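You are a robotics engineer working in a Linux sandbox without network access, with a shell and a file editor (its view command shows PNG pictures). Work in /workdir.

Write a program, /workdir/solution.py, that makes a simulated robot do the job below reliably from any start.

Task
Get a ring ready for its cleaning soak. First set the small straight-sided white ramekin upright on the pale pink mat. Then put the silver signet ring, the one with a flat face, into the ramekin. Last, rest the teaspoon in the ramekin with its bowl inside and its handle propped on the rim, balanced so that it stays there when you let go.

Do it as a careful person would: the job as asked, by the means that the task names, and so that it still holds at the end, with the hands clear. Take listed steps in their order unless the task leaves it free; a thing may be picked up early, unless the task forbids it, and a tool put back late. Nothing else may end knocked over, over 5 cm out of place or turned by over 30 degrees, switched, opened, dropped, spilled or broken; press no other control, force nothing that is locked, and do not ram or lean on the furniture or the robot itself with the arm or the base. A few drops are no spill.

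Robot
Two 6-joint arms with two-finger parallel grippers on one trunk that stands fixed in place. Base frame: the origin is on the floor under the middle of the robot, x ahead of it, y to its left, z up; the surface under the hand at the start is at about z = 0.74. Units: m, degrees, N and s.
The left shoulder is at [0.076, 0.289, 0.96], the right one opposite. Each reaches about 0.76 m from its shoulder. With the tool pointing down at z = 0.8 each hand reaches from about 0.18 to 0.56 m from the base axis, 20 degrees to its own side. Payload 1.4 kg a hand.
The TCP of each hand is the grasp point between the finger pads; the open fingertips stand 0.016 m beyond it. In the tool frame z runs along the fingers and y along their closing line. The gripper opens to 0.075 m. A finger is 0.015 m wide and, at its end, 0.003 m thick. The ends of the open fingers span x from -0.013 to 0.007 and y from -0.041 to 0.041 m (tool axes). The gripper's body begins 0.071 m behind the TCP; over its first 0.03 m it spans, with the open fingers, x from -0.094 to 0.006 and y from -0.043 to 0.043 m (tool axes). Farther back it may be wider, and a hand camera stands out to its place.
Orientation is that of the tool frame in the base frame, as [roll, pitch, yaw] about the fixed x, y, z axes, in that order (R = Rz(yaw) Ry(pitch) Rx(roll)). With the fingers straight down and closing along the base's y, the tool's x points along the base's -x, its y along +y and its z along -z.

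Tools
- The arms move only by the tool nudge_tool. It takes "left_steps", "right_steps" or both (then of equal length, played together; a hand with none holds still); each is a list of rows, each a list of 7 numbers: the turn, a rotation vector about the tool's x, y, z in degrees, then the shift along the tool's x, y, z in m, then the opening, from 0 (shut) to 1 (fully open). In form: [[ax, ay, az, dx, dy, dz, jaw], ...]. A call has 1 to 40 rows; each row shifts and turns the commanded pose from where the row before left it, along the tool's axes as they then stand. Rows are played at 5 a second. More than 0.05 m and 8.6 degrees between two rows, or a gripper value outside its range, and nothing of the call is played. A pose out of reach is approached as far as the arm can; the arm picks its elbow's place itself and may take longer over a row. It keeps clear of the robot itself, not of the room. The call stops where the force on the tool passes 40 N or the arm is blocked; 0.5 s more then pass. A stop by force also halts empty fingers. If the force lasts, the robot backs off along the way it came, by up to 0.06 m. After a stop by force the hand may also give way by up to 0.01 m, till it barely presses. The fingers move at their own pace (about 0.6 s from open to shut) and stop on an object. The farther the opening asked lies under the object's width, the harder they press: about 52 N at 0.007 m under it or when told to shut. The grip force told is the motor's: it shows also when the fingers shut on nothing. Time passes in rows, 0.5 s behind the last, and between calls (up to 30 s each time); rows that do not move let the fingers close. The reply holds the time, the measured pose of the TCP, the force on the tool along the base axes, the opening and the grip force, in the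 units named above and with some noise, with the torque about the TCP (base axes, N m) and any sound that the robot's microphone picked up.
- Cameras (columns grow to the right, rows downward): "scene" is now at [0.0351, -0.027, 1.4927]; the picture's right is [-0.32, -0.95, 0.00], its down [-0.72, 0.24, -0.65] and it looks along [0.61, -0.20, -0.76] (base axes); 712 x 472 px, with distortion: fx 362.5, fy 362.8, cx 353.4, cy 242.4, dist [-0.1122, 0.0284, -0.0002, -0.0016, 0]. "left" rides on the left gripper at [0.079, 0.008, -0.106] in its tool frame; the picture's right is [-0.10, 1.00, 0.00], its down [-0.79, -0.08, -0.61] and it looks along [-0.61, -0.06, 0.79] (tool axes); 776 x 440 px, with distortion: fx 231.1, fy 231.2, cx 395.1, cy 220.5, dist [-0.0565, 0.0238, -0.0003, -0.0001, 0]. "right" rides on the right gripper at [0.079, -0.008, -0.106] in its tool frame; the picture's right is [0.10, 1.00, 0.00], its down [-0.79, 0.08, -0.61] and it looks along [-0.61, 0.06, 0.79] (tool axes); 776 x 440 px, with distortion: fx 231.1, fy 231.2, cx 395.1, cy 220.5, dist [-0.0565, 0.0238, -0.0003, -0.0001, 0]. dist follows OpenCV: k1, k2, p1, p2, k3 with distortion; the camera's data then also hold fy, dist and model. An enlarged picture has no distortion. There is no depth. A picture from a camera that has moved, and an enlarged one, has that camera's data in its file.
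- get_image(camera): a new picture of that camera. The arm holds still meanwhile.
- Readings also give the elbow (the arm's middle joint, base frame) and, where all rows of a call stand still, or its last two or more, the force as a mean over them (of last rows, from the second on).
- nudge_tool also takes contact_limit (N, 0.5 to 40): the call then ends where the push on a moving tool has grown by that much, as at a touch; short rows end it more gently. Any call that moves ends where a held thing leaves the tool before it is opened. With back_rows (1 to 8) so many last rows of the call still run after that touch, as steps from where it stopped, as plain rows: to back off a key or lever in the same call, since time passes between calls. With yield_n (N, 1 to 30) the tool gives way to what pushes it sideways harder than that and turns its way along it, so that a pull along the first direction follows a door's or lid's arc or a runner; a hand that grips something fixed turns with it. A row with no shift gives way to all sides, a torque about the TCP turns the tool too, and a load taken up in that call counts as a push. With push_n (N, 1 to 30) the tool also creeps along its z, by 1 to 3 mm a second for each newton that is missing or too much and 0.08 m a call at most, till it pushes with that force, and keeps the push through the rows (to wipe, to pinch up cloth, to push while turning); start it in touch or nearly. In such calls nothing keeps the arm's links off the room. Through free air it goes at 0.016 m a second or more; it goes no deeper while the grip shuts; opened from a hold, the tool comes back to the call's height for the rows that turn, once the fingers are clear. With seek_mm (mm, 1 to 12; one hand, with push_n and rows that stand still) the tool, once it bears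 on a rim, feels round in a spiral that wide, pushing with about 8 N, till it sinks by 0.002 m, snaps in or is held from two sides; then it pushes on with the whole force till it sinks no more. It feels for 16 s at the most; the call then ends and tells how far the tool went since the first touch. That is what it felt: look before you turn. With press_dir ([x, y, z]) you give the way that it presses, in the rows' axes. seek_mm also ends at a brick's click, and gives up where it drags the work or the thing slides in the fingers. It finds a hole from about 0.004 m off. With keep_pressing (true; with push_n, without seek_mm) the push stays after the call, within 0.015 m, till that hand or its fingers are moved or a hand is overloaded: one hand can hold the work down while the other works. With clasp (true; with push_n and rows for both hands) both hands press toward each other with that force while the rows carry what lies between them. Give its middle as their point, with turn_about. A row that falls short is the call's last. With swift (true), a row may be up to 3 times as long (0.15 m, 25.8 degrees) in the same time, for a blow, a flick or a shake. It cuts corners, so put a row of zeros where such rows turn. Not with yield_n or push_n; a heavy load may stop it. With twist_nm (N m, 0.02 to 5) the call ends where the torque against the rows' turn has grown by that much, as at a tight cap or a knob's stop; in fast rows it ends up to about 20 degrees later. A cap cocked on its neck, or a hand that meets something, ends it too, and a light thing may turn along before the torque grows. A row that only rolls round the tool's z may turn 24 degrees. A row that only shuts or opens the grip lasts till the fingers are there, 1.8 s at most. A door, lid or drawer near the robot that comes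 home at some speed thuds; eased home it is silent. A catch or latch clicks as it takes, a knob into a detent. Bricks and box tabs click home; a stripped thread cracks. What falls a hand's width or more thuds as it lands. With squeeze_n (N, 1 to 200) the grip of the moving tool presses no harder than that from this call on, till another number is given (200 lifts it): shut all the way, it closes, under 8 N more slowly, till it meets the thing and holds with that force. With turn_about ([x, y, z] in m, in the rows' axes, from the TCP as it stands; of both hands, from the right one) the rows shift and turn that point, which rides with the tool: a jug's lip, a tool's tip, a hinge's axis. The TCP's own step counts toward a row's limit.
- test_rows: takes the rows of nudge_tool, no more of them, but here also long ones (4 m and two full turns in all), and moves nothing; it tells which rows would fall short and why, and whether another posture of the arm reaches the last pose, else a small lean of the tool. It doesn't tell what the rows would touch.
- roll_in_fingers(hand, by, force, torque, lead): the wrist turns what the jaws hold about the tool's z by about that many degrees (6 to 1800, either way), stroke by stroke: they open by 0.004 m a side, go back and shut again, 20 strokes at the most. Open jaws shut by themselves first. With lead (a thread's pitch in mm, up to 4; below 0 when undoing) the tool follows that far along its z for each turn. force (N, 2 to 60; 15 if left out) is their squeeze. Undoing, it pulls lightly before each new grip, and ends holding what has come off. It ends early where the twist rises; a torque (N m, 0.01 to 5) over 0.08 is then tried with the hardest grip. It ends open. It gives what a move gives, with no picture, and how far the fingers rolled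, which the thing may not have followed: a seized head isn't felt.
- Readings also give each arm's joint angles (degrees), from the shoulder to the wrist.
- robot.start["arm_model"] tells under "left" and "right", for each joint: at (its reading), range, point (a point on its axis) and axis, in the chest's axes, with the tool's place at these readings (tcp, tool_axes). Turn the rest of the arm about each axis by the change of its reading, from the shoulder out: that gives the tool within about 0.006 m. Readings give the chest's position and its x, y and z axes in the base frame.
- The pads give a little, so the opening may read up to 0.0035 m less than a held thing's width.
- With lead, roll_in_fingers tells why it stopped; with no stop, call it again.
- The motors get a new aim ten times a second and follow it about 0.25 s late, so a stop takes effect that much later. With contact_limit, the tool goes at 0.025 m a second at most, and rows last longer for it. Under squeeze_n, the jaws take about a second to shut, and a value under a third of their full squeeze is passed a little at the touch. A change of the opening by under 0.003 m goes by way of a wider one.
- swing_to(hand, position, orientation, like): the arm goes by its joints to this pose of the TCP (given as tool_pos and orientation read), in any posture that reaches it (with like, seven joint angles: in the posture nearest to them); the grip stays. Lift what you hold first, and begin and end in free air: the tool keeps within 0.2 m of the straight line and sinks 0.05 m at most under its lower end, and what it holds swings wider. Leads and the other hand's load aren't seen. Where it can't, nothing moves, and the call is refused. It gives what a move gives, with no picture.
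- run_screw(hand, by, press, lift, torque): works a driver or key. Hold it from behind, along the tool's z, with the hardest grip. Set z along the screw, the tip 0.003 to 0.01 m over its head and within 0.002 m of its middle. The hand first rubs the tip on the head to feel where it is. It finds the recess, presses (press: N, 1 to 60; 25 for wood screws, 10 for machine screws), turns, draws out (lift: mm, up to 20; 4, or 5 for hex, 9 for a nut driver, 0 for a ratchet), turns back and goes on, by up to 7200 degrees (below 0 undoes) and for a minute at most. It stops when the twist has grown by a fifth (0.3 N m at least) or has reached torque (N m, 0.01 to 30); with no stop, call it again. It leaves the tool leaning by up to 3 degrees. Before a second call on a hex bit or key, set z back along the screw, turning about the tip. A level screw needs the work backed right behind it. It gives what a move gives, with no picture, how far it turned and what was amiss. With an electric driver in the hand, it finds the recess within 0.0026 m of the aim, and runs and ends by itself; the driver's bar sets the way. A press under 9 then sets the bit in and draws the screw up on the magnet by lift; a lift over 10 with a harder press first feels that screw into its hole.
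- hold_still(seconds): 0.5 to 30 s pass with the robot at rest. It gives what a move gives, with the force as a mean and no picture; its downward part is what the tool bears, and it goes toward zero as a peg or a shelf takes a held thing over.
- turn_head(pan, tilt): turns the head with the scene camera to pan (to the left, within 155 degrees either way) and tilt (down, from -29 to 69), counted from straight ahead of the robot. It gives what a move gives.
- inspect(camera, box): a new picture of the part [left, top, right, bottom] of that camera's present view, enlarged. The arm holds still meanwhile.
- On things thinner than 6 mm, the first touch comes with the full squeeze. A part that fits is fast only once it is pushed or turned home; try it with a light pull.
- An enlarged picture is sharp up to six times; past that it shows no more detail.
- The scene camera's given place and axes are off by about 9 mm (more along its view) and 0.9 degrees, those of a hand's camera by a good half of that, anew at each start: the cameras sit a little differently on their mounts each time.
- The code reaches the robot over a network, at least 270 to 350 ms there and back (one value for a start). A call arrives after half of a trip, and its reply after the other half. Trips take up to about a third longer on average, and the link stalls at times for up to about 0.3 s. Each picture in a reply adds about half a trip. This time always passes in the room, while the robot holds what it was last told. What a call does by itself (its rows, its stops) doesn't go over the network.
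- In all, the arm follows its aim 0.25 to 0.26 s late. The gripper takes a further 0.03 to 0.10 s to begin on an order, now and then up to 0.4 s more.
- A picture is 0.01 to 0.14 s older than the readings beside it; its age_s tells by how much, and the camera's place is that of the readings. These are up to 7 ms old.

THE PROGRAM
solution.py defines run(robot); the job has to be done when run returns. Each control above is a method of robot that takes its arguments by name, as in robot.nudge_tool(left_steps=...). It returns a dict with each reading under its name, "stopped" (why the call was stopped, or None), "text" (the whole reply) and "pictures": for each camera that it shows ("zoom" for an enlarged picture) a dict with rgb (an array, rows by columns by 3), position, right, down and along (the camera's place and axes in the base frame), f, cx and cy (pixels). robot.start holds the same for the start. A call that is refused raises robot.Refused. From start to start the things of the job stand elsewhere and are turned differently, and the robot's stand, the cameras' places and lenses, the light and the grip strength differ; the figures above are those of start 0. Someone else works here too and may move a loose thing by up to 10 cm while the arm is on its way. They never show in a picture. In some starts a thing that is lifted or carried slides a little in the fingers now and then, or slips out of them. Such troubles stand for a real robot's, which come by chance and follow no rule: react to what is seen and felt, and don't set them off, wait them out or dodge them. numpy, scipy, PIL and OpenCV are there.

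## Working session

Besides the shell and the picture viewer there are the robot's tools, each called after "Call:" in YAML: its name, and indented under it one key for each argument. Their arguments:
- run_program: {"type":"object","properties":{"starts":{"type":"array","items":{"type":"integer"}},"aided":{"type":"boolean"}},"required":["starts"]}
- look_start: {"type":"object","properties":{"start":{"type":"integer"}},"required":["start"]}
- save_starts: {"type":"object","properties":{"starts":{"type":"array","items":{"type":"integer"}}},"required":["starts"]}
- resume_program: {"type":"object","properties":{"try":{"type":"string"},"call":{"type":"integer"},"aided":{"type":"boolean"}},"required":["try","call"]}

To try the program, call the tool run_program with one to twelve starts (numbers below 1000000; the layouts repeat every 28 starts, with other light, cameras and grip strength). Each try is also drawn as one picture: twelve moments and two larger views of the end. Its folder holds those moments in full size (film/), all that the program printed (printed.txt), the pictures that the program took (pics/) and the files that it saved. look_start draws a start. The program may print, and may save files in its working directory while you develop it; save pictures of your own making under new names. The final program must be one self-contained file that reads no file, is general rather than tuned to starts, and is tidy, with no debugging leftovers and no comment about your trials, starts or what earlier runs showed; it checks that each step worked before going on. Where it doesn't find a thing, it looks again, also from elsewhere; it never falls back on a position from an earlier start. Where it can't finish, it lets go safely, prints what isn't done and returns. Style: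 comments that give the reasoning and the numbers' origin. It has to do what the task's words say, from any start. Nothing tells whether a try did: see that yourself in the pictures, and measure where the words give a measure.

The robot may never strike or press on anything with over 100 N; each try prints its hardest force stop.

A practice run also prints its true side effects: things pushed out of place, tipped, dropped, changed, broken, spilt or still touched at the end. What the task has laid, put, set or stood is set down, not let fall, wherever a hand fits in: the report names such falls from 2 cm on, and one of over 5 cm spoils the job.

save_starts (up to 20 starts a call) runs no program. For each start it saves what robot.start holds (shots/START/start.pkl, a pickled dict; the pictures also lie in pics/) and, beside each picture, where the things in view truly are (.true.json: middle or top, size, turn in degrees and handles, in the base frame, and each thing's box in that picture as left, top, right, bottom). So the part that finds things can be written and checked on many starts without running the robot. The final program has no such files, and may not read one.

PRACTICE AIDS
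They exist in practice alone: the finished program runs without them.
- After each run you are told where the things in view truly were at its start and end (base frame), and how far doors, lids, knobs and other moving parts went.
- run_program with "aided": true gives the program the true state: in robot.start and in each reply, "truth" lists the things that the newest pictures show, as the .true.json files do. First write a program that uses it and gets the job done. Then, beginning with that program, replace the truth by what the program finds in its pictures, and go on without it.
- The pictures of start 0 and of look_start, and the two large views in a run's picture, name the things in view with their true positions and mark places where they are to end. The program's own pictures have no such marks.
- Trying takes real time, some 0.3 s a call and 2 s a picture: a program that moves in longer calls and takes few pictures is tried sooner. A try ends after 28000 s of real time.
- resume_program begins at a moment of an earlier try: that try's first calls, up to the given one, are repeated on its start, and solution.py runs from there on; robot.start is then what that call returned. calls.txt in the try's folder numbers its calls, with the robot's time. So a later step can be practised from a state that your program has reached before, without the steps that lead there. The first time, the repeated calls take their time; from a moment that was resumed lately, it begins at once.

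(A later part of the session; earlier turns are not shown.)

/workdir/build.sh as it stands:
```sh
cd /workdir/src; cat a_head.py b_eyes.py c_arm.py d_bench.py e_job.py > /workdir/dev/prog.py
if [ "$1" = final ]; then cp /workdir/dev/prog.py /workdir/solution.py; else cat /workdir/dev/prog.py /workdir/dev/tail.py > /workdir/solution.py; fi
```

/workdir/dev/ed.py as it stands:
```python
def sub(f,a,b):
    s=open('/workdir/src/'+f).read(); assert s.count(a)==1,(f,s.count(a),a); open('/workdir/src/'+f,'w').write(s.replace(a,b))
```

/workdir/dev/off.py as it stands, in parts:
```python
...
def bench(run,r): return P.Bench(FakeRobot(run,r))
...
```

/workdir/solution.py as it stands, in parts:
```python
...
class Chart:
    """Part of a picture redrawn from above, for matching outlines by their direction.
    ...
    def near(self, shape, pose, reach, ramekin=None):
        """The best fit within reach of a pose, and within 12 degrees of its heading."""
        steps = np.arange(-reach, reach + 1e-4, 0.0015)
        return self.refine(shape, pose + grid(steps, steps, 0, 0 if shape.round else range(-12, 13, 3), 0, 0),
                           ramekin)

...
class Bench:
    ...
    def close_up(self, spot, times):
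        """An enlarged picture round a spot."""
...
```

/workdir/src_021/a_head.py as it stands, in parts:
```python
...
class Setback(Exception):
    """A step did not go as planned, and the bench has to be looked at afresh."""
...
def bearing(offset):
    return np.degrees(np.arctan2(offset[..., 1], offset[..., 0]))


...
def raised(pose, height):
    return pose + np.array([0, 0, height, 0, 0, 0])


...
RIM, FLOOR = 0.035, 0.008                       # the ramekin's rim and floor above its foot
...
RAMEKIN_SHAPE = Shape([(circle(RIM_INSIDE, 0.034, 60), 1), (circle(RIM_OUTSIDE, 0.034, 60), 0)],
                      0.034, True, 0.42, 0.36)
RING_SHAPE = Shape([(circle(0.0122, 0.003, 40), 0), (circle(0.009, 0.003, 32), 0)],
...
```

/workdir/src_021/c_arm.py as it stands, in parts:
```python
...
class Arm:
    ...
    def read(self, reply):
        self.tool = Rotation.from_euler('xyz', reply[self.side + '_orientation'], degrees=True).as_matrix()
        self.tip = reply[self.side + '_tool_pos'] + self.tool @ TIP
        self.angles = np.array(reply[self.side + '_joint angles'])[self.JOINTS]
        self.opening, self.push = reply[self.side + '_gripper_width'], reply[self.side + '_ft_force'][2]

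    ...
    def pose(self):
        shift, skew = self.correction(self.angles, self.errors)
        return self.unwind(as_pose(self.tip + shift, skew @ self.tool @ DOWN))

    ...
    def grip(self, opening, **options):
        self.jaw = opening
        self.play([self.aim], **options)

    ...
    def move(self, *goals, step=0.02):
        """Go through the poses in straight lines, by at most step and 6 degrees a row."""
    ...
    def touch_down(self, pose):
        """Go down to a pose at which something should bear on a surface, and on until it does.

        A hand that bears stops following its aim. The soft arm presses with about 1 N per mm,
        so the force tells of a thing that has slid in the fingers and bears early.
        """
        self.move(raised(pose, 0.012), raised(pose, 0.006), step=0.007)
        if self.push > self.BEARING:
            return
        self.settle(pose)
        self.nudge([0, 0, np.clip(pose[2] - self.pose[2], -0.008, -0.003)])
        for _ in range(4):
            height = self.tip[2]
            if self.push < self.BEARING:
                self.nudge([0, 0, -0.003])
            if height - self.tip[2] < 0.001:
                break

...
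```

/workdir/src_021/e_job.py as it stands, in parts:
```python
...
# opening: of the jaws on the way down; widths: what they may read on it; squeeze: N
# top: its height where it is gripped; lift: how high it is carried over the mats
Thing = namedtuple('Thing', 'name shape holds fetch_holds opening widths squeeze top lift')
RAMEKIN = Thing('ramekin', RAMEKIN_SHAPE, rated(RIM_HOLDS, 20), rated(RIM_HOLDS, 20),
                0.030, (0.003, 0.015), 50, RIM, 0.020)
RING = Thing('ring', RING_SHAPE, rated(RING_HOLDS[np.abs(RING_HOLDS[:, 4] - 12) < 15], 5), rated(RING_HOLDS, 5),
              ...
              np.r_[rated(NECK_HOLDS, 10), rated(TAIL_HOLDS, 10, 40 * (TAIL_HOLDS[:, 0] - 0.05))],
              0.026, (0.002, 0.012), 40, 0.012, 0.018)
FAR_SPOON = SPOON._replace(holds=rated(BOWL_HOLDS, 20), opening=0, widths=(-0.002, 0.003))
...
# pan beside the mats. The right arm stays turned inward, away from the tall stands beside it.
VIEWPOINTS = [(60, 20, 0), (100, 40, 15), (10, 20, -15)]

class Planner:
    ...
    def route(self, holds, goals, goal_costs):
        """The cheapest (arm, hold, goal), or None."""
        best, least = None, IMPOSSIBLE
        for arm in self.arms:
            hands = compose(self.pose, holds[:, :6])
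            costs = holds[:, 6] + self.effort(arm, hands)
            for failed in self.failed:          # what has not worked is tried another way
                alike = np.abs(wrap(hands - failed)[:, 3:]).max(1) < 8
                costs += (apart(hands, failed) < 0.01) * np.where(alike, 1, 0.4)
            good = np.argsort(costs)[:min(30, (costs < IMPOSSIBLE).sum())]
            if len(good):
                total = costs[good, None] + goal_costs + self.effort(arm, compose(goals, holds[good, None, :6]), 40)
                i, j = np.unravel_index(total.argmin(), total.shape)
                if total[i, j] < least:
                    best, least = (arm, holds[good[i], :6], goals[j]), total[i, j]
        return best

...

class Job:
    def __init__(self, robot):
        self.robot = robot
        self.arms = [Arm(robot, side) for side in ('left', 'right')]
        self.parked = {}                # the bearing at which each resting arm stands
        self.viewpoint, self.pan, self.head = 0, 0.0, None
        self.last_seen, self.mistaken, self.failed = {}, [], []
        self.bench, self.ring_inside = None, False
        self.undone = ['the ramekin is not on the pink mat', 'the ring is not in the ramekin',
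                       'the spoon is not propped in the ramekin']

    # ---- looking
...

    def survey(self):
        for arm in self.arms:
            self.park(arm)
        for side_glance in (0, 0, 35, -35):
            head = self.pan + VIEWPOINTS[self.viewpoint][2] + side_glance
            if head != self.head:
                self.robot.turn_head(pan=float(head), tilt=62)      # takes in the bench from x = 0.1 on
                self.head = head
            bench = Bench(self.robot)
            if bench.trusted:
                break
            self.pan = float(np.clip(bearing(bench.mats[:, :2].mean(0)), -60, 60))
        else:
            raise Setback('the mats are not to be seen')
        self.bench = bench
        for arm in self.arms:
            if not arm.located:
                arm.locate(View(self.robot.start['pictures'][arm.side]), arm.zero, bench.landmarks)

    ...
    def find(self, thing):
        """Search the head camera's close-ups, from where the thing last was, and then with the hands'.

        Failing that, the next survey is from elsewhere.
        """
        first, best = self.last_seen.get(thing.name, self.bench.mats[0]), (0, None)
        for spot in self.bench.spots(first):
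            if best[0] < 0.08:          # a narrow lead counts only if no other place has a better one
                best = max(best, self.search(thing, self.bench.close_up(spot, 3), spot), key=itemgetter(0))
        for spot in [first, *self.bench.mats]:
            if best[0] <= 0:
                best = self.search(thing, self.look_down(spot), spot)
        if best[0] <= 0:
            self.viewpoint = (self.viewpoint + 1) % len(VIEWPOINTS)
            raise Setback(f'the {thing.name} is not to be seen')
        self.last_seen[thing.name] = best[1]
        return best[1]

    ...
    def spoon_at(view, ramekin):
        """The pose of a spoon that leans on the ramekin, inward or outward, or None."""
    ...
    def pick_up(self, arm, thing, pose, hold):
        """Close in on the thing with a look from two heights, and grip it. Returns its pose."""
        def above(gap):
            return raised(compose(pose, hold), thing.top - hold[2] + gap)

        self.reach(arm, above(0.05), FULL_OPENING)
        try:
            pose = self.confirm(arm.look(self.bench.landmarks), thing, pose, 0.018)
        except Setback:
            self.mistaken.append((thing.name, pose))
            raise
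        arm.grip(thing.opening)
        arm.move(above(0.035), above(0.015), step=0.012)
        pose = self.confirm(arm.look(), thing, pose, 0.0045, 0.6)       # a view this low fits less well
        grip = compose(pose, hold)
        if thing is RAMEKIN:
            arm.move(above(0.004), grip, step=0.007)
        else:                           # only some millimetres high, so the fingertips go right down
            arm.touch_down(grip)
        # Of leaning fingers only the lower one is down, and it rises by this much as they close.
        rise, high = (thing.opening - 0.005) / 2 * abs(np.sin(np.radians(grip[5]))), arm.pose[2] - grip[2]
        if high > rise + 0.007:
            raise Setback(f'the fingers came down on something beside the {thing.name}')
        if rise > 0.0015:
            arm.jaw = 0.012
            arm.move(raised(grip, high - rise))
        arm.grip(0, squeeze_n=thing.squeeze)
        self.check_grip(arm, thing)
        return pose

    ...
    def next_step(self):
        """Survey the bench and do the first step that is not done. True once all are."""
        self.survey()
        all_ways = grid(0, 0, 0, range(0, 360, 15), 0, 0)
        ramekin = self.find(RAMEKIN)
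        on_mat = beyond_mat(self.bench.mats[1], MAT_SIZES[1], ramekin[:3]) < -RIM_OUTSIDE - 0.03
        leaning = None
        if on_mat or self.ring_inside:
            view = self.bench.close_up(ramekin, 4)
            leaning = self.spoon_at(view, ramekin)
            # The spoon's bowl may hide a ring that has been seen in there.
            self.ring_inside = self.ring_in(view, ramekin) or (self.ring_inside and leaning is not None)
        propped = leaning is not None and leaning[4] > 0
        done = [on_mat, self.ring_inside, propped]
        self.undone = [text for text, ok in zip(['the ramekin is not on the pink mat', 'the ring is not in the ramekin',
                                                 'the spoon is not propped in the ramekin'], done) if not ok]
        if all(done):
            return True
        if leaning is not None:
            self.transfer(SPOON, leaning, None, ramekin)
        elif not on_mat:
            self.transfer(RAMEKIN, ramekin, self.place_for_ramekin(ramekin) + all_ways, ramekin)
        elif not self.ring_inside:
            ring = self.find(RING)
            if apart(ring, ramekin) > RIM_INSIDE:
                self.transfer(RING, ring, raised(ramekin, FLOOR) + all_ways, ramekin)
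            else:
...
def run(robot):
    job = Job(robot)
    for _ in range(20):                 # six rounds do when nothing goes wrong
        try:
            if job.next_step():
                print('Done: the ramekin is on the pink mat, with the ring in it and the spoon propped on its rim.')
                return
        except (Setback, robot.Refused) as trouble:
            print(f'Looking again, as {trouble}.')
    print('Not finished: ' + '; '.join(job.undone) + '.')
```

View /workdir/v/a.jpg

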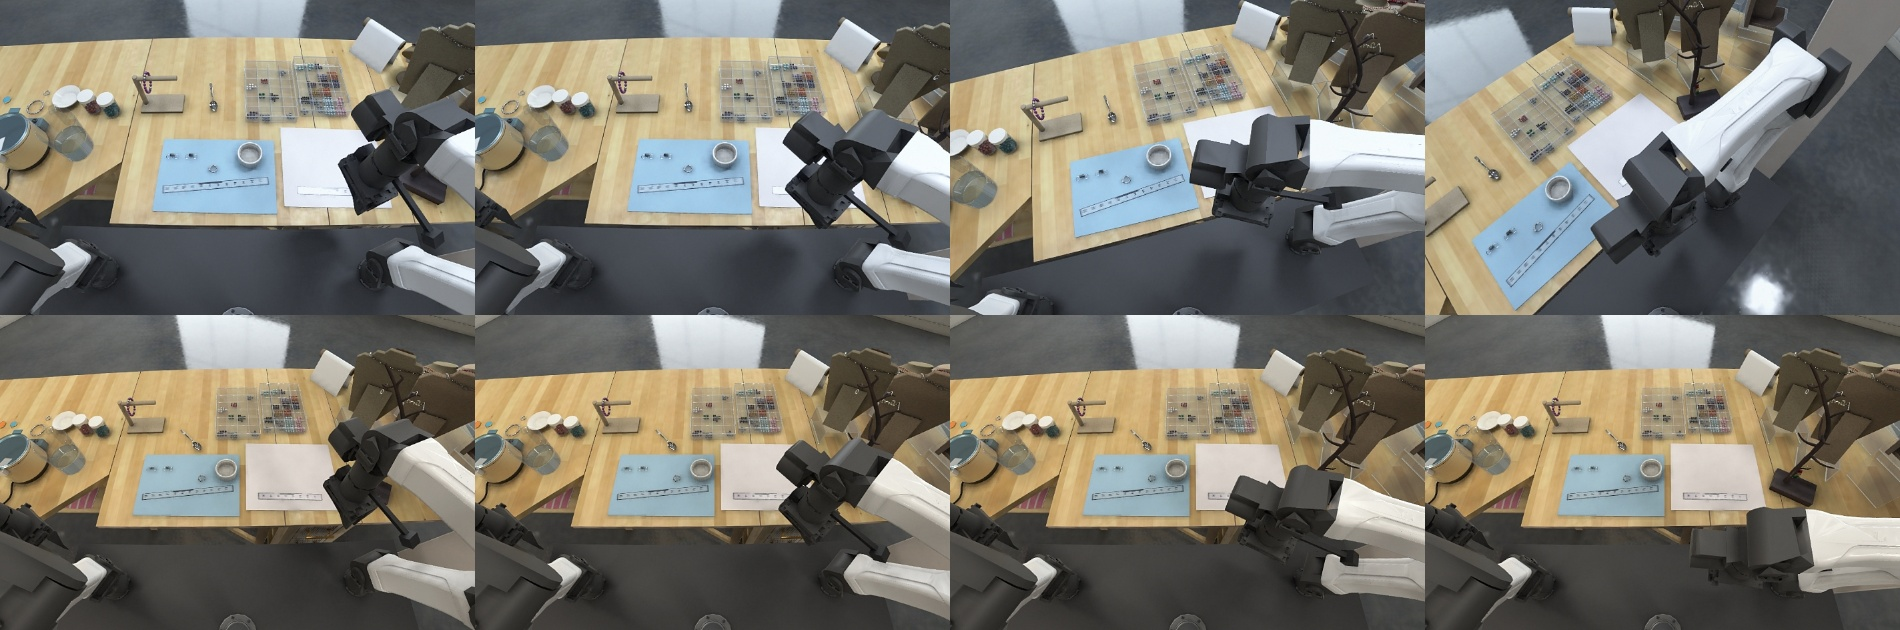

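```bash
cd /workdir/dev; python3 - <<'EOF'
from ed import sub
# 1. ramekin carried higher and by its leading wall
sub('e_job.py', "0.030, (0.003, 0.015), 50, RIM, 0.020)", "0.030, (0.003, 0.015), 50, RIM, 0.040)")
sub('e_job.py', """# top: its height where it is gripped; lift: how high it is carried over the mats
""", """# top: its height where it is gripped
# lift: how high it is carried, which leaves room to slide down in the fingers without dragging
""")
sub('e_job.py', """            for failed in self.failed:          # what has not worked is tried another way
""", """            if self.thing is RAMEKIN:           # held by its leading wall, it can't droop into a mat's edge
                costs += 1 - np.cos(np.radians(bearing(hands - self.pose) - bearing(goals.mean(0) - self.pose)))
            for failed in self.failed:          # what has not worked is tried another way
""")
# 2. viewpoints
sub('e_job.py', "VIEWPOINTS = [(60, 20, 0), (100, 40, 15), (10, 20, -15)]", "VIEWPOINTS = [(60, 80, 0), (100, 20, 15), (10, 80, -15)]")
sub('e_job.py', """    def survey(self):
""", """    def elsewhere(self, reason):
        \"\"\"A setback after which the bench is surveyed from the next viewpoint.\"\"\"
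        self.viewpoint = (self.viewpoint + 1) % len(VIEWPOINTS)
        return Setback(reason)

    def survey(self):
""")
sub('e_job.py', "raise Setback('the mats are not to be seen')", "raise self.elsewhere('the mats are not to be seen')")
sub('e_job.py', """            self.viewpoint = (self.viewpoint + 1) % len(VIEWPOINTS)
            raise Setback(f'the {thing.name} is not to be seen')
""", """            raise self.elsewhere(f'the {thing.name} is not to be seen')
""")
sub('e_job.py', """            self.viewpoint = (self.viewpoint + 1) % len(VIEWPOINTS)
            raise Setback(f'no arm can get at the {thing.name}')
""", """            raise self.elsewhere(f'no arm can get at the {thing.name}')
""")
sub('e_job.py', """        \"\"\"Search the head camera's close-ups, from where the thing last was, and then with the hands'.

        Failing that, the next survey is from elsewhere.
        \"\"\"
""", """        \"\"\"Search the head camera's close-ups, from where the thing last was, and then with the hands'.\"\"\"
""")
sub('e_job.py', """            view = self.bench.close_up(ramekin, 4)
            leaning = self.spoon_at(view, ramekin)
""", """            view = self.bench.close_up(ramekin, 4)
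            rim = Chart(view, ramekin, 0.08, ramekin[2] + RIM)
            if rim.near(RAMEKIN_SHAPE, ramekin, 0.006)[1] < RAMEKIN_SHAPE.least:
                raise self.elsewhere('the head camera cannot see into the ramekin')
            leaning = self.spoon_at(view, ramekin)
""")
# 3. threshold
sub('a_head.py', "0.034, True, 0.42, 0.36)", "0.034, True, 0.33, 0.36)")
# 4. settle in free air
sub('c_arm.py', "self.move(raised(pose, 0.012), raised(pose, 0.006), step=0.007)", "self.move(raised(pose, 0.015), raised(pose, 0.009), step=0.007)")
sub('c_arm.py', "np.clip(pose[2] - self.pose[2], -0.008, -0.003)", "np.clip(pose[2] - self.pose[2], -0.011, -0.003)")
sub('e_job.py', """        if thing is RAMEKIN:
            arm.move(above(0.004), grip, step=0.007)
        else:                           # only some millimetres high, so the fingertips go right down
            arm.touch_down(grip)
        # Of leaning fingers only the lower one is down, and it rises by this much as they close.
        rise, high = (thing.opening - 0.005) / 2 * abs(np.sin(np.radians(grip[5]))), arm.pose[2] - grip[2]
        if high > rise + 0.007:
""", """        # Of leaning fingers only the lower one is down, and it rises by this much as they close.
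        rise = max(thing.opening - 0.005, 0) / 2 * abs(np.sin(np.radians(grip[5])))
        if thing is RAMEKIN:
            arm.move(above(0.004), grip, step=0.007)
        else:                           # only some millimetres high, so the fingertips go right down
            arm.touch_down(raised(grip, rise))
        high = arm.pose[2] - grip[2]
        if high > rise + 0.007:
""")
# 5. spoon width
sub('e_job.py', "0.026, (0.002, 0.012), 40, 0.012, 0.018)", "0.026, (0.001, 0.012), 40, 0.012, 0.018)")
# tidy: the texts of what is undone
sub('e_job.py', """        self.undone = ['the ramekin is not on the pink mat', 'the ring is not in the ramekin',
                       'the spoon is not propped in the ramekin']
""", """        self.undone = STEPS
""")
sub('e_job.py', """        done = [on_mat, self.ring_inside, propped]
        self.undone = [text for text, ok in zip(['the ramekin is not on the pink mat', 'the ring is not in the ramekin',
                                                 'the spoon is not propped in the ramekin'], done) if not ok]
        if all(done):
            return True
""", """        self.undone = [step for step, done in zip(STEPS, (on_mat, self.ring_inside, propped)) if not done]
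        if not self.undone:
            return True
""")
sub('e_job.py', """class Job:
""", """STEPS = ['setting the ramekin on the pink mat', 'putting the ring into it', 'propping the spoon on its rim']


class Job:
""")
sub('e_job.py', "print('Not finished: ' + '; '.join(job.undone) + '.')", "print('Not done: ' + '; '.join(job.undone) + '.')")
EOF
cd ..; bash build.sh; python3 -c "import ast;ast.parse(open('solution.py').read())"; cat dev/lg.sh
```

```text
# usage: lg.sh run from-regex count
grep -v "  pic \|anywhere\|fit spoon2 0.[0-2]" /workdir/runs/$1/out.txt | cut -c1-135 | awk "/$2/{f=1} f" | head -$3
```

Call:
run_program:
  starts: [20,1,4,7,10,11,12,13]
  aided: true

```text
start 20: the program ran to its end; ended at 170 s after 99 calls; force stops 0; side effects: none; picture: runs/023_start20/film.png
truly, at the start (base frame, m): bead dish middle [0.393, 0.029, 0.761], turned 108.0 degrees; pink bead mat middle [0.388, -0.198, 0.742], turned 88.0 degrees; silver signet ring middle [0.401, 0.119, 0.748], turned -66.0 degrees; bead spoon middle [0.612, 0.219, 0.747], turned 135.0 degrees; long ruler middle [0.32, 0.168, 0.745], turned 95.0 degrees; blue bead mat middle [0.358, 0.168, 0.742], turned 89.0 degrees; short ruler middle [0.3, -0.186, 0.745], turned 88.0 degrees; spring bead stopper middle [0.417, 0.25, 0.749], turned 90.0 degrees; spring bead stopper middle [0.417, 0.31, 0.749], turned 90.0 degrees; silver loop earring middle [0.403, -0.357, 1.122], turned 90.0 degrees; silver disc earring middle [0.369, -0.409, 1.134], turned 90.0 degrees; wire script pendant middle [0.366, -0.431, 1.108], turned 90.0 degrees; beaded tassel earring middle [0.341, -0.461, 0.832], turned 90.0 degrees; purple bracelet middle [0.63, 0.395, 0.852], turned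 90.0 degrees; branch earring stand middle [0.332, -0.437, 0.966], turned 90.0 degrees; rear top drawer middle [0.376, -0.299, 0.609], slid to 0.0 (shut 0.0, open 0.305)
truly, at the end (base frame, m): bead dish middle [0.387, -0.179, 0.761], turned 125.0 degrees; pink bead mat middle [0.388, -0.198, 0.742], turned 88.0 degrees; silver signet ring middle [0.386, -0.178, 0.756], turned -95.0 degrees; bead spoon middle [0.426, -0.169, 0.779], turned -167.0 degrees; short ruler middle [0.3, -0.186, 0.745], turned 88.0 degrees; long ruler middle [0.32, 0.168, 0.745], turned 95.0 degrees; spring bead stopper middle [0.417, 0.31, 0.749], turned 90.0 degrees; silver loop earring middle [0.403, -0.357, 1.122], turned 90.0 degrees; spring bead stopper middle [0.417, 0.25, 0.749], turned 90.0 degrees; blue bead mat middle [0.358, 0.168, 0.742], turned 89.0 degrees; silver disc earring middle [0.369, -0.409, 1.134], turned 90.0 degrees; wire script pendant middle [0.366, -0.431, 1.108], turned 90.0 degrees; branch earring stand middle [0.332, -0.437, 0.966], turned 90.0 degrees; beaded tassel earring middle [0.341, -0.461, 0.832], turned 90.0 degrees; measuring jug middle [0.46, 0.64, 0.812], turned 30.0 degrees
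truly, parts that move: rear top drawer slides from 0 (shut) to 305 (open) mm: 0 at the start, 0 to 0 on the way, 0 at the end; silver link turns from 0 (shut) to 75 (open) degrees: -0.1 at the start, -0.1 to -0.1 on the way, -0.1 at the end; far bead box lid turns from 0 (shut) to 115 (open) degrees: -0 at the start, -0 to -0 on the way, -0 at the end
Done: the ramekin is on the pink mat, with the ring in it and the spoon propped on its rim.

start 1: the program ran to its end; ended at 392 s after 238 calls; force stops 0; side effects: none; picture: runs/023_start1/film.png
truly, at the start (base frame, m): bead dish middle [0.384, 0.099, 0.761], turned -41.0 degrees; pink bead mat middle [0.388, -0.198, 0.742], turned 89.0 degrees; silver signet ring middle [0.441, 0.195, 0.748], turned -146.0 degrees; bead spoon middle [0.568, 0.166, 0.747], turned -10.0 degrees; long ruler middle [0.32, 0.168, 0.745], turned 95.0 degrees; blue bead mat middle [0.358, 0.168, 0.742], turned 89.0 degrees; spring bead stopper middle [0.417, 0.25, 0.749], turned 90.0 degrees; spring bead stopper middle [0.417, 0.31, 0.749], turned 90.0 degrees; short ruler middle [0.3, -0.185, 0.745], turned 88.0 degrees; silver loop earring middle [0.403, -0.356, 1.122], turned 90.0 degrees; purple bracelet middle [0.63, 0.395, 0.852], turned 90.0 degrees; bracelet arm middle [0.63, 0.37, 0.81], turned 90.0 degrees; silver disc earring middle [0.369, -0.409, 1.134], turned 90.0 degrees; measuring jug middle [0.46, 0.64, 0.812], turned 30.0 degrees; beaded tassel earring middle [0.342, -0.461, 0.832], turned 90.0 degrees; teal jar cap middle [0.6, 0.55, 0.809], turned 90.0 degrees
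truly, at the end (base frame, m): bead dish middle [0.388, -0.178, 0.761], turned -40.0 degrees; pink bead mat middle [0.388, -0.198, 0.742], turned 89.0 degrees; silver signet ring middle [0.389, -0.177, 0.756], turned -175.0 degrees; bead spoon middle [0.313, 0.024, 0.751], turned -103.0 degrees; long ruler middle [0.32, 0.169, 0.745], turned 96.0 degrees; blue bead mat middle [0.358, 0.168, 0.742], turned 89.0 degrees; short ruler middle [0.3, -0.185, 0.745], turned 88.0 degrees; spring bead stopper middle [0.417, 0.251, 0.749], turned 90.0 degrees; grey bead middle [0.557, 0.017, 0.748], turned -125.0 degrees; grey bead middle [0.557, 0.006, 0.748], turned 106.0 degrees; grey bead middle [0.557, -0.003, 0.748], turned 118.0 degrees; navy blue bead middle [0.567, 0.05, 0.748], turned -62.0 degrees; navy blue bead middle [0.567, 0.059, 0.748], turned 138.0 degrees; navy blue bead middle [0.567, 0.039, 0.748], turned -102.0 degrees; navy blue bead middle [0.567, 0.07, 0.748], turned 22.0 degrees; grey bead middle [0.567, 0.016, 0.748], turned 108.0 degrees
truly, parts that move: rear top drawer slides from 0 (shut) to 305 (open) mm: 0 at the start, 0 to 0 on the way, 0 at the end
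Looking again, as the ring is not where it was.
Looking again, as the right arm stopped (stopped in row 12 (right hand): the held thing left the tool; the commanded pose is now the measured one).
Looking again, as the fingers came down on something beside the spoon.
Looking again, as the fingers came down on something beside the spoon.
Looking again, as the fingers came down on something beside the spoon.
Looking again, as the fingers came down on something beside the spoon.
Looking again, as the fingers came down on something beside the spoon.
Looking again, as the fingers came down on something beside the spoon.
CRASH Traceback (most recent call last):
  File "/workdir/dev/spy.py", line 82, in run
    try: run0(R())
         ~~~~^^^^^
  File "solution.py", line 1173, in run
    if job.next_step():
       ~~~~~~~~~~~~~^^
  File "/workdir/dev/spy.py", line 35, in g
    if before: before(*a, **k)
               ~~~~~~^^^^^^^^^
  File "/workdir/dev/spy.py", line 80, in count
    if S['rounds'] > G.get('_ROUNDS', 99): raise RuntimeError('round limit of the trial')
                                           ^^^^^^^^^^^^^^^^^^^^^^^^^^^^^^^^^^^^^^^^^^^^^^
RuntimeError: round limit of the trial

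start 4: the program ran to its end; ended at 198 s after 111 calls; force stops 0; side effects: none; picture: runs/023_start4/film.png
truly, at the start (base frame, m): bead dish middle [0.422, -0.005, 0.761], turned 104.0 degrees; pink bead mat middle [0.388, -0.248, 0.742], turned 89.0 degrees; silver signet ring middle [0.458, 0.078, 0.748], turned -104.0 degrees; bead spoon middle [0.605, 0.121, 0.747], turned -90.0 degrees; long ruler middle [0.32, 0.118, 0.745], turned 95.0 degrees; blue bead mat middle [0.358, 0.118, 0.742], turned 89.0 degrees; short ruler middle [0.3, -0.235, 0.745], turned 88.0 degrees; spring bead stopper middle [0.417, 0.2, 0.749], turned 90.0 degrees; spring bead stopper middle [0.417, 0.26, 0.749], turned 90.0 degrees; silver loop earring middle [0.403, -0.406, 1.122], turned 90.0 degrees; silver disc earring middle [0.369, -0.459, 1.134], turned 90.0 degrees; wire script pendant middle [0.366, -0.481, 1.108], turned 90.0 degrees; purple bracelet middle [0.63, 0.345, 0.852], turned 90.0 degrees; beaded tassel earring middle [0.342, -0.511, 0.832], turned 90.0 degrees; branch earring stand middle [0.332, -0.486, 0.966], turned 90.0 degrees; bracelet arm middle [0.63, 0.32, 0.81], turned 90.0 degrees
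truly, at the end (base frame, m): bead dish middle [0.386, -0.227, 0.761], turned 92.0 degrees; pink bead mat middle [0.388, -0.248, 0.742], turned 89.0 degrees; silver signet ring middle [0.378, -0.229, 0.756], turned -129.0 degrees; bead spoon middle [0.427, -0.217, 0.779], turned -168.0 degrees; short ruler middle [0.3, -0.235, 0.745], turned 88.0 degrees; spring bead stopper middle [0.417, 0.26, 0.749], turned 90.0 degrees; measuring jug middle [0.46, 0.59, 0.812], turned 30.0 degrees; long ruler middle [0.32, 0.118, 0.745], turned 95.0 degrees; spring bead stopper middle [0.417, 0.2, 0.749], turned 90.0 degrees; silver loop earring middle [0.403, -0.406, 1.122], turned 90.0 degrees; blue bead mat middle [0.358, 0.118, 0.742], turned 89.0 degrees; silver disc earring middle [0.369, -0.459, 1.134], turned 90.0 degrees; wire script pendant middle [0.366, -0.481, 1.108], turned 90.0 degrees
truly, parts that move: far bead box lid turns from 0 (shut) to 115 (open) degrees: -0 at the start, -0 to -0 on the way, -0 at the end; rear top drawer slides from 0 (shut) to 305 (open) mm: 0 at the start, 0 to 0 on the way, 0 at the end; silver link turns from 0 (shut) to 75 (open) degrees: 0 at the start, 0 to 0 on the way, 0 at the end
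Looking again, as the ring is not where it was.
Done: the ramekin is on the pink mat, with the ring in it and the spoon propped on its rim.

start 7: the program ran to its end; ended at 177 s after 98 calls; force stops 0; side effects: none; picture: runs/023_start7/film.png
truly, at the start (base frame, m): bead dish middle [0.407, -0.024, 0.761], turned 169.0 degrees; pink bead mat middle [0.388, -0.298, 0.742], turned 88.0 degrees; silver signet ring middle [0.44, 0.053, 0.748], turned 156.0 degrees; bead spoon middle [0.626, 0.082, 0.747], turned -60.0 degrees; short ruler middle [0.3, -0.286, 0.745], turned 88.0 degrees; long ruler middle [0.32, 0.068, 0.745], turned 95.0 degrees; blue bead mat middle [0.358, 0.068, 0.742], turned 89.0 degrees; spring bead stopper middle [0.417, 0.15, 0.749], turned 90.0 degrees; spring bead stopper middle [0.417, 0.21, 0.749], turned 90.0 degrees; silver loop earring middle [0.403, -0.457, 1.122], turned 90.0 degrees; silver disc earring middle [0.369, -0.509, 1.134], turned 90.0 degrees; far bead box lid middle [0.679, -0.11, 0.778], turned to -0.0 degrees (shut 0.0, open 115.0); far bead box middle [0.679, -0.109, 0.758], turned 90.0 degrees; beaded tassel earring middle [0.341, -0.561, 0.832], turned 90.0 degrees; rear top drawer middle [0.376, -0.399, 0.609], slid to 0.0 (shut 0.0, open 0.305); branch earring stand middle [0.332, -0.537, 0.966], turned 90.0 degrees
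truly, at the end (base frame, m): bead dish middle [0.389, -0.278, 0.761], turned -158.0 degrees; pink bead mat middle [0.388, -0.298, 0.742], turned 89.0 degrees; silver signet ring middle [0.388, -0.28, 0.756], turned 112.0 degrees; bead spoon middle [0.429, -0.279, 0.779], turned 180.0 degrees; short ruler middle [0.3, -0.286, 0.745], turned 88.0 degrees; measuring jug middle [0.46, 0.54, 0.812], turned 30.0 degrees; long ruler middle [0.32, 0.068, 0.745], turned 95.0 degrees; spring bead stopper middle [0.417, 0.21, 0.749], turned 90.0 degrees; blue bead mat middle [0.358, 0.068, 0.742], turned 89.0 degrees; spring bead stopper middle [0.417, 0.15, 0.749], turned 90.0 degrees
truly, parts that move: far bead box lid turns from 0 (shut) to 115 (open) degrees: -0 at the start, -0 to -0 on the way, -0 at the end; rear top drawer slides from 0 (shut) to 305 (open) mm: 0 at the start, 0 to 0 on the way, 0 at the end; silver link turns from 0 (shut) to 75 (open) degrees: -0.1 at the start, -0.1 to -0.1 on the way, -0.1 at the end; silver link turns from 0 (shut) to 75 (open) degrees: 0 at the start, 0 to 0 on the way, 0 at the end
Done: the ramekin is on the pink mat, with the ring in it and the spoon propped on its rim.

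start 10: the program ran to its end; ended at 188 s after 103 calls; force stops 0; side effects: none; picture: runs/023_start10/film.png
truly, at the start (base frame, m): bead dish middle [0.412, 0.028, 0.761], turned -141.0 degrees; pink bead mat middle [0.388, -0.198, 0.742], turned 89.0 degrees; silver signet ring middle [0.419, 0.137, 0.748], turned 8.0 degrees; bead spoon middle [0.616, 0.184, 0.747], turned -52.0 degrees; long ruler middle [0.32, 0.168, 0.745], turned 95.0 degrees; short ruler middle [0.3, -0.185, 0.745], turned 88.0 degrees; blue bead mat middle [0.358, 0.168, 0.742], turned 89.0 degrees; spring bead stopper middle [0.417, 0.25, 0.749], turned 90.0 degrees; spring bead stopper middle [0.417, 0.31, 0.749], turned 90.0 degrees; beaded tassel earring middle [0.342, -0.461, 0.832], turned 90.0 degrees; branch earring stand middle [0.332, -0.436, 0.966], turned 90.0 degrees; rear top drawer middle [0.377, -0.299, 0.609], slid to 0.0 (shut 0.0, open 0.305); silver link middle [0.574, -0.434, 1.075], turned to 0.0 degrees (shut 0.0, open 75.0); silver link middle [0.602, -0.406, 1.078], turned to -0.1 degrees (shut 0.0, open 75.0); purple bracelet middle [0.63, 0.395, 0.852], turned 90.0 degrees; far bead box lid middle [0.679, -0.01, 0.778], turned to -0.0 degrees (shut 0.0, open 115.0)
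truly, at the end (base frame, m): bead dish middle [0.39, -0.178, 0.761], turned -123.0 degrees; pink bead mat middle [0.388, -0.198, 0.742], turned 89.0 degrees; silver signet ring middle [0.388, -0.179, 0.756], turned -19.0 degrees; bead spoon middle [0.427, -0.171, 0.778], turned -167.0 degrees; short ruler middle [0.3, -0.185, 0.745], turned 88.0 degrees; long ruler middle [0.32, 0.168, 0.745], turned 95.0 degrees; spring bead stopper middle [0.417, 0.31, 0.749], turned 90.0 degrees; silver loop earring middle [0.403, -0.356, 1.122], turned 90.0 degrees; spring bead stopper middle [0.417, 0.25, 0.749], turned 90.0 degrees; blue bead mat middle [0.358, 0.168, 0.742], turned 89.0 degrees; silver disc earring middle [0.369, -0.409, 1.134], turned 90.0 degrees; wire script pendant middle [0.366, -0.431, 1.108], turned 90.0 degrees; branch earring stand middle [0.332, -0.436, 0.966], turned 90.0 degrees; beaded tassel earring middle [0.342, -0.461, 0.832], turned 90.0 degrees; measuring jug middle [0.46, 0.64, 0.812], turned 30.0 degrees
truly, parts that move: rear top drawer slides from 0 (shut) to 305 (open) mm: 0 at the start, 0 to 0 on the way, 0 at the end; silver link turns from 0 (shut) to 75 (open) degrees: 0 at the start, 0 to 0 on the way, 0 at the end; silver link turns from 0 (shut) to 75 (open) degrees: -0.1 at the start, -0.1 to -0.1 on the way, -0.1 at the end; far bead box lid turns from 0 (shut) to 115 (open) degrees: -0 at the start, -0 to -0 on the way, -0 at the end; near bead box lid turns from 0 (shut) to 115 (open) degrees: -0 at the start, -0 to -0 on the way, -0 at the end; silver link turns from 0 (shut) to 75 (open) degrees: -0.1 at the start, -0.1 to -0.1 on the way, -0.1 at the end
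Done: the ramekin is on the pink mat, with the ring in it and the spoon propped on its rim.

start 11: the program ran to its end; ended at 179 s after 100 calls; force stops 0; side effects: none; picture: runs/023_start11/film.png
truly, at the start (base frame, m): bead dish middle [0.343, 0.053, 0.763], turned 42.0 degrees; pink bead mat middle [0.388, -0.248, 0.742], turned 88.0 degrees; silver signet ring middle [0.439, 0.089, 0.748], turned -144.0 degrees; bead spoon middle [0.614, 0.093, 0.747], turned 11.0 degrees; short ruler middle [0.3, -0.236, 0.745], turned 88.0 degrees; long ruler middle [0.32, 0.118, 0.745], turned 95.0 degrees; blue bead mat middle [0.358, 0.118, 0.742], turned 89.0 degrees; spring bead stopper middle [0.417, 0.2, 0.749], turned 90.0 degrees; spring bead stopper middle [0.417, 0.26, 0.749], turned 90.0 degrees; silver loop earring middle [0.403, -0.407, 1.122], turned 90.0 degrees; silver disc earring middle [0.369, -0.459, 1.134], turned 90.0 degrees; wire script pendant middle [0.366, -0.481, 1.108], turned 90.0 degrees; purple bracelet middle [0.63, 0.345, 0.852], turned 90.0 degrees; far bead box lid middle [0.679, -0.06, 0.778], turned to -0.0 degrees (shut 0.0, open 115.0); beaded tassel earring middle [0.341, -0.511, 0.832], turned 90.0 degrees; branch earring stand middle [0.332, -0.487, 0.966], turned 90.0 degrees
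truly, at the end (base frame, m): bead dish middle [0.383, -0.229, 0.761], turned 41.0 degrees; pink bead mat middle [0.388, -0.248, 0.742], turned 88.0 degrees; silver signet ring middle [0.375, -0.23, 0.756], turned -175.0 degrees; bead spoon middle [0.424, -0.218, 0.779], turned -163.0 degrees; short ruler middle [0.3, -0.236, 0.745], turned 88.0 degrees; spring bead stopper middle [0.417, 0.26, 0.749], turned 90.0 degrees; measuring jug middle [0.46, 0.59, 0.812], turned 30.0 degrees; long ruler middle [0.32, 0.118, 0.745], turned 95.0 degrees; spring bead stopper middle [0.417, 0.2, 0.749], turned 90.0 degrees; silver loop earring middle [0.403, -0.407, 1.122], turned 90.0 degrees; blue bead mat middle [0.358, 0.118, 0.742], turned 89.0 degrees; silver disc earring middle [0.369, -0.459, 1.134], turned 90.0 degrees
truly, parts that move: far bead box lid turns from 0 (shut) to 115 (open) degrees: -0 at the start, -0 to -0 on the way, -0 at the end; rear top drawer slides from 0 (shut) to 305 (open) mm: 0 at the start, 0 to 0 on the way, 0 at the end
Done: the ramekin is on the pink mat, with the ring in it and the spoon propped on its rim.

start 12: the program ran to its end; ended at 182 s after 105 calls; force stops 0; side effects: none; picture: runs/023_start12/film.png
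truly, at the start (base frame, m): bead dish middle [0.39, 0.004, 0.761], turned -136.0 degrees; pink bead mat middle [0.388, -0.248, 0.742], turned 89.0 degrees; silver signet ring middle [0.401, 0.127, 0.748], turned -78.0 degrees; bead spoon middle [0.599, 0.124, 0.747], turned -143.0 degrees; long ruler middle [0.32, 0.118, 0.745], turned 95.0 degrees; blue bead mat middle [0.358, 0.118, 0.742], turned 89.0 degrees; short ruler middle [0.3, -0.235, 0.745], turned 88.0 degrees; spring bead stopper middle [0.417, 0.2, 0.749], turned 90.0 degrees; spring bead stopper middle [0.417, 0.26, 0.749], turned 90.0 degrees; silver loop earring middle [0.403, -0.406, 1.122], turned 90.0 degrees; silver disc earring middle [0.369, -0.459, 1.134], turned 90.0 degrees; purple bracelet middle [0.63, 0.345, 0.852], turned 90.0 degrees; wire script pendant middle [0.366, -0.481, 1.108], turned 90.0 degrees
truly, at the end (base frame, m): bead dish middle [0.391, -0.228, 0.761], turned -119.0 degrees; pink bead mat middle [0.388, -0.248, 0.742], turned 89.0 degrees; silver signet ring middle [0.387, -0.231, 0.756], turned -110.0 degrees; bead spoon middle [0.427, -0.218, 0.778], turned -166.0 degrees; short ruler middle [0.3, -0.235, 0.745], turned 88.0 degrees; spring bead stopper middle [0.417, 0.26, 0.749], turned 90.0 degrees; measuring jug middle [0.46, 0.59, 0.812], turned 30.0 degrees; long ruler middle [0.32, 0.118, 0.745], turned 95.0 degrees; silver loop earring middle [0.403, -0.406, 1.122], turned 90.0 degrees; spring bead stopper middle [0.417, 0.2, 0.749], turned 90.0 degrees; blue bead mat middle [0.358, 0.118, 0.742], turned 89.0 degrees; silver disc earring middle [0.369, -0.459, 1.134], turned 90.0 degrees; wire script pendant middle [0.366, -0.481, 1.108], turned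 90.0 degrees
truly, parts that move: far bead box lid turns from 0 (shut) to 115 (open) degrees: -0 at the start, -0 to -0 on the way, -0 at the end; near bead box lid turns from 0 (shut) to 115 (open) degrees: -0 at the start, -0 to -0 on the way, -0 at the end; rear top drawer slides from 0 (shut) to 305 (open) mm: 0 at the start, 0 to 0 on the way, 0 at the end; silver link turns from 0 (shut) to 75 (open) degrees: -0.1 at the start, -0.1 to -0.1 on the way, -0.1 at the end; silver link turns from 0 (shut) to 75 (open) degrees: 0 at the start, 0 to 0 on the way, 0 at the end
Done: the ramekin is on the pink mat, with the ring in it and the spoon propped on its rim.

start 13: the program ran to its end; ended at 168 s after 100 calls; force stops 0; side effects: none; picture: runs/023_start13/film.png
truly, at the start (base frame, m): bead dish middle [0.447, 0.034, 0.761], turned -153.0 degrees; pink bead mat middle [0.438, -0.198, 0.742], turned 88.0 degrees; silver signet ring middle [0.427, 0.121, 0.748], turned 143.0 degrees; bead spoon middle [0.602, 0.178, 0.747], turned -140.0 degrees; long ruler middle [0.37, 0.168, 0.745], turned 95.0 degrees; short ruler middle [0.35, -0.186, 0.745], turned 88.0 degrees; blue bead mat middle [0.408, 0.168, 0.742], turned 89.0 degrees; spring bead stopper middle [0.467, 0.25, 0.749], turned 90.0 degrees; silver loop earring middle [0.453, -0.357, 1.122], turned 90.0 degrees; spring bead stopper middle [0.467, 0.31, 0.749], turned 90.0 degrees; silver disc earring middle [0.419, -0.409, 1.134], turned 90.0 degrees; wire script pendant middle [0.416, -0.431, 1.108], turned 90.0 degrees; beaded tassel earring middle [0.391, -0.461, 0.832], turned 90.0 degrees; branch earring stand middle [0.382, -0.437, 0.966], turned 90.0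 degrees; rear top drawer middle [0.426, -0.299, 0.609], slid to 0.0 (shut 0.0, open 0.305)
truly, at the end (base frame, m): bead dish middle [0.442, -0.177, 0.761], turned -136.0 degrees; pink bead mat middle [0.438, -0.198, 0.742], turned 88.0 degrees; silver signet ring middle [0.442, -0.179, 0.756], turned 99.0 degrees; bead spoon middle [0.478, -0.168, 0.778], turned -164.0 degrees; short ruler middle [0.35, -0.186, 0.745], turned 88.0 degrees; long ruler middle [0.37, 0.168, 0.745], turned 95.0 degrees; spring bead stopper middle [0.467, 0.31, 0.749], turned 90.0 degrees; blue bead mat middle [0.408, 0.168, 0.742], turned 89.0 degrees; spring bead stopper middle [0.467, 0.25, 0.749], turned 90.0 degrees
truly, parts that move: rear top drawer slides from 0 (shut) to 305 (open) mm: 0 at the start, 0 to 0 on the way, 0 at the end
Done: the ramekin is on the pink mat, with the ring in it and the spoon propped on its rim.
```

```bash
cd /workdir; grep -n "TRANSFER\|SETBACK\|TRUE spoon\|ROUTE\|touched\|DRAG" runs/023_start1/out.txt | cut -c1-170 | sed -n 1,70p
```

```text
3:    0 c0       TRUE spoon (0.568, 0.166, 0.747) -10.0 0
13:    9 c5 TRANSFER ramekin (365.8 93.9 744.0 | 0 0 0)
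14:    9 c5   ROUTE ramekin ('right', 'hold', '(8.5 -31.9 14.0 | 15 20 0)', 'goal', '(368.2 -181.4 744.0 | 0 0 0)')
42:   41 c23   touched (379.8 -212.8 755.0 | 15 19 -0) err (3.0 0.5 -3.0 | -0 -1 -0) F [-1.2, -0.6, 4.1]
62:   50 c31 TRANSFER ring (421.1 188.6 744.0 | 0 0 0)
63:   50 c31   ROUTE ring None
64:   50 c31   ROUTE ring ('left', 'hold', '(0.8 -0.2 0.5 | -15 5 0)', 'goal', '(386.3 37.0 744.0 | 0 0 0)')
76:   69 c40   touched (425.7 188.8 746.2 | -15 5 0) err (0.7 -0.1 1.7 | -0 0 0) F [-4.5, 0.5, 5.2]
89:   78 c46   touched (386.1 36.4 746.7 | -15 5 -0) err (-1.0 -0.4 2.2 | -0 -0 -0) F [0.8, -0.2, 4.3]
109:   88 c54 TRANSFER ring (383.4 37.2 744.0 | 0 0 0)
110:   88 c54   ROUTE ring ('right', 'hold', '(0.6 0.6 0.5 | 45 5 0)', 'goal', '(366.0 -183.0 752.0 | 330 0 0)')
122:  101 c60   SETBACK in confirm the ring is not where it was
139:  108 c67 TRANSFER ring (428.2 97.7 744.0 | 0 0 0)
140:  108 c67   ROUTE ring ('right', 'hold', '(2.4 2.4 2.1 | 45 20 0)', 'goal', '(366.0 -183.0 752.0 | 330 0 0)')
152:  126 c76   touched (433.1 99.4 746.5 | 45 20 0) err (-0.5 -1.4 0.5 | -0 -0 0) F [2.1, 1.9, 2.0]
192:  148 c94 TRANSFER spoon (592.8 150.6 740.0 | 170 0 0)
193:  148 c94   ROUTE spoon None
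194:  148 c94   ROUTE spoon ('left', 'hold', '(50.0 0.0 1.0 | 180 10 0)', 'goal', '(261.5 36.7 744.0 | 100 0 0)')
206:  174 c104   touched (548.5 160.6 743.3 | -11 10 0) err (-0.7 0.2 2.2 | -0 -0 0) F [-2.7, 1.3, 3.2]
207:  177 c105       TRUE spoon (0.568, 0.167, 0.747) -11.0 0
210:  182 c106       TRUE spoon (0.272, 0.087, 0.766) -80.0 1
214:  184 c108       TRUE spoon (0.271, 0.088, 0.757) -80.0 1
217:  185 c109       TRUE spoon (0.271, 0.087, 0.751) -80.0 0
218:  186 c110   touched (252.7 86.0 747.4 | -80 10 0) err (-0.2 0.0 2.4 | 0 -0 0) F [-0.2, 1.0, 8.3]
220:  189 c112       TRUE spoon (0.268, 0.087, 0.751) -80.0 18
238:  197 c118 TRANSFER spoon (252.9 33.1 744.0 | 98 0 0)
239:  197 c118   ROUTE spoon ('right', 'hold', '(64.0 0.0 -0.0 | 0 0 0)', 'goal', '(361.4 -184.6 756.0 | 15 19 0)')
251:  218 c128   touched (246.8 100.1 747.2 | 99 -0 0) err (-0.4 -0.5 3.2 | -0 -0 0) F [-2.7, -6.2, 3.3]
252:  220 c129       TRUE spoon (0.269, 0.087, 0.751) -79.0 14
255:  223 c130       TRUE spoon (0.313, 0.024, 0.751) -103.0 2
257:  223 c130   SETBACK in move the right arm stopped (stopped in row 12 (right hand): the held thing left the tool; the commanded pose is now the measured one)
275:  231 c139 TRANSFER spoon (281.6 -26.7 740.0 | 76 0 0)
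276:  231 c139   ROUTE spoon ('right', 'hold', '(64.0 0.0 -0.0 | 0 0 0)', 'goal', '(361.1 -184.1 756.0 | 15 19 0)')
288:  250 c148   touched (293.4 37.9 747.4 | 79 0 -0) err (-0.2 0.9 7.4 | 0 0 -0) F [0.2, -1.3, 5.1]
289:  250 c148   SETBACK in pick_up the fingers came down on something beside the spoon
306:  256 c155 TRANSFER spoon (282.5 -26.2 740.0 | 76 0 0)
307:  256 c155   ROUTE spoon ('right', 'hold', '(64.0 0.0 -0.0 | 0 0 0)', 'goal', '(361.6 -184.3 756.0 | 15 19 0)')
308:  256 c155   ROUTE spoon ('left', 'hold', '(0.0 0.0 4.1 | 195 20 0)', 'goal', '(213.9 -67.3 740.0 | 76 0 0)')
309:  256 c155 DRAG False
321:  278 c167   touched (290.9 37.1 747.5 | 79 -1 1) err (-1.1 -1.3 7.5 | -0 -1 1) F [-3.5, -5.0, 7.0]
322:  278 c167   SETBACK in pick_up the fingers came down on something beside the spoon
339:  285 c174 TRANSFER spoon (282.2 -26.8 740.0 | 76 0 0)
340:  285 c174   ROUTE spoon ('right', 'hold', '(64.0 0.0 1.0 | 0 10 0)', 'goal', '(361.3 -184.6 756.0 | 15 19 0)')
341:  285 c174   ROUTE spoon ('left', 'hold', '(0.0 0.0 4.1 | 195 20 0)', 'goal', '(213.5 -67.9 740.0 | 76 0 0)')
342:  285 c174 DRAG False
354:  304 c183   touched (295.7 39.7 748.1 | 75 10 -0) err (-0.7 -0.2 7.1 | -0 -0 -0) F [-3.1, -3.8, 6.5]
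355:  304 c183   SETBACK in pick_up the fingers came down on something beside the spoon
372:  310 c190 TRANSFER spoon (282.3 -27.0 740.0 | 76 0 0)
373:  310 c190   ROUTE spoon ('right', 'hold', '(64.0 0.0 -0.0 | 0 0 0)', 'goal', '(361.3 -184.3 756.0 | 15 19 0)')
374:  310 c190   ROUTE spoon ('left', 'hold', '(0.0 0.0 4.1 | 195 20 0)', 'goal', '(213.6 -68.1 740.0 | 76 0 0)')
375:  310 c190 DRAG False
387:  330 c199   touched (290.9 37.8 747.4 | 79 -0 -0) err (-0.3 -0.6 7.4 | -0 -0 -0) F [-2.2, -1.8, 6.4]
388:  330 c199   SETBACK in pick_up the fingers came down on something beside the spoon
405:  337 c206 TRANSFER spoon (282.7 -26.0 740.0 | 76 0 0)
406:  337 c206   ROUTE spoon ('right', 'hold', '(64.0 0.0 1.0 | 0 10 0)', 'goal', '(361.8 -184.3 756.0 | 15 19 0)')
407:  337 c206   ROUTE spoon ('left', 'hold', '(0.0 0.0 4.1 | 195 20 0)', 'goal', '(214.1 -67.1 740.0 | 76 0 0)')
408:  337 c206 DRAG False
420:  360 c218   touched (295.5 38.7 748.1 | 76 9 0) err (-0.7 -1.3 7.1 | -0 -1 0) F [-3.0, -6.0, 6.1]
421:  360 c218   SETBACK in pick_up the fingers came down on something beside the spoon
438:  367 c225 TRANSFER spoon (282.6 -26.3 740.0 | 76 0 0)
439:  367 c225   ROUTE spoon ('right', 'hold', '(64.0 0.0 -0.0 | 0 0 0)', 'goal', '(361.5 -184.3 756.0 | 15 19 0)')
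440:  367 c225   ROUTE spoon ('left', 'hold', '(0.0 0.0 4.1 | 195 20 0)', 'goal', '(214.0 -67.4 740.0 | 76 0 0)')
441:  367 c225 DRAG False
453:  389 c237   touched (295.2 38.7 747.2 | 76 -1 0) err (-0.4 -0.6 7.2 | -0 -1 0) F [-3.4, -4.4, 5.4]
454:  389 c237   SETBACK in pick_up the fingers came down on something beside the spoon
```

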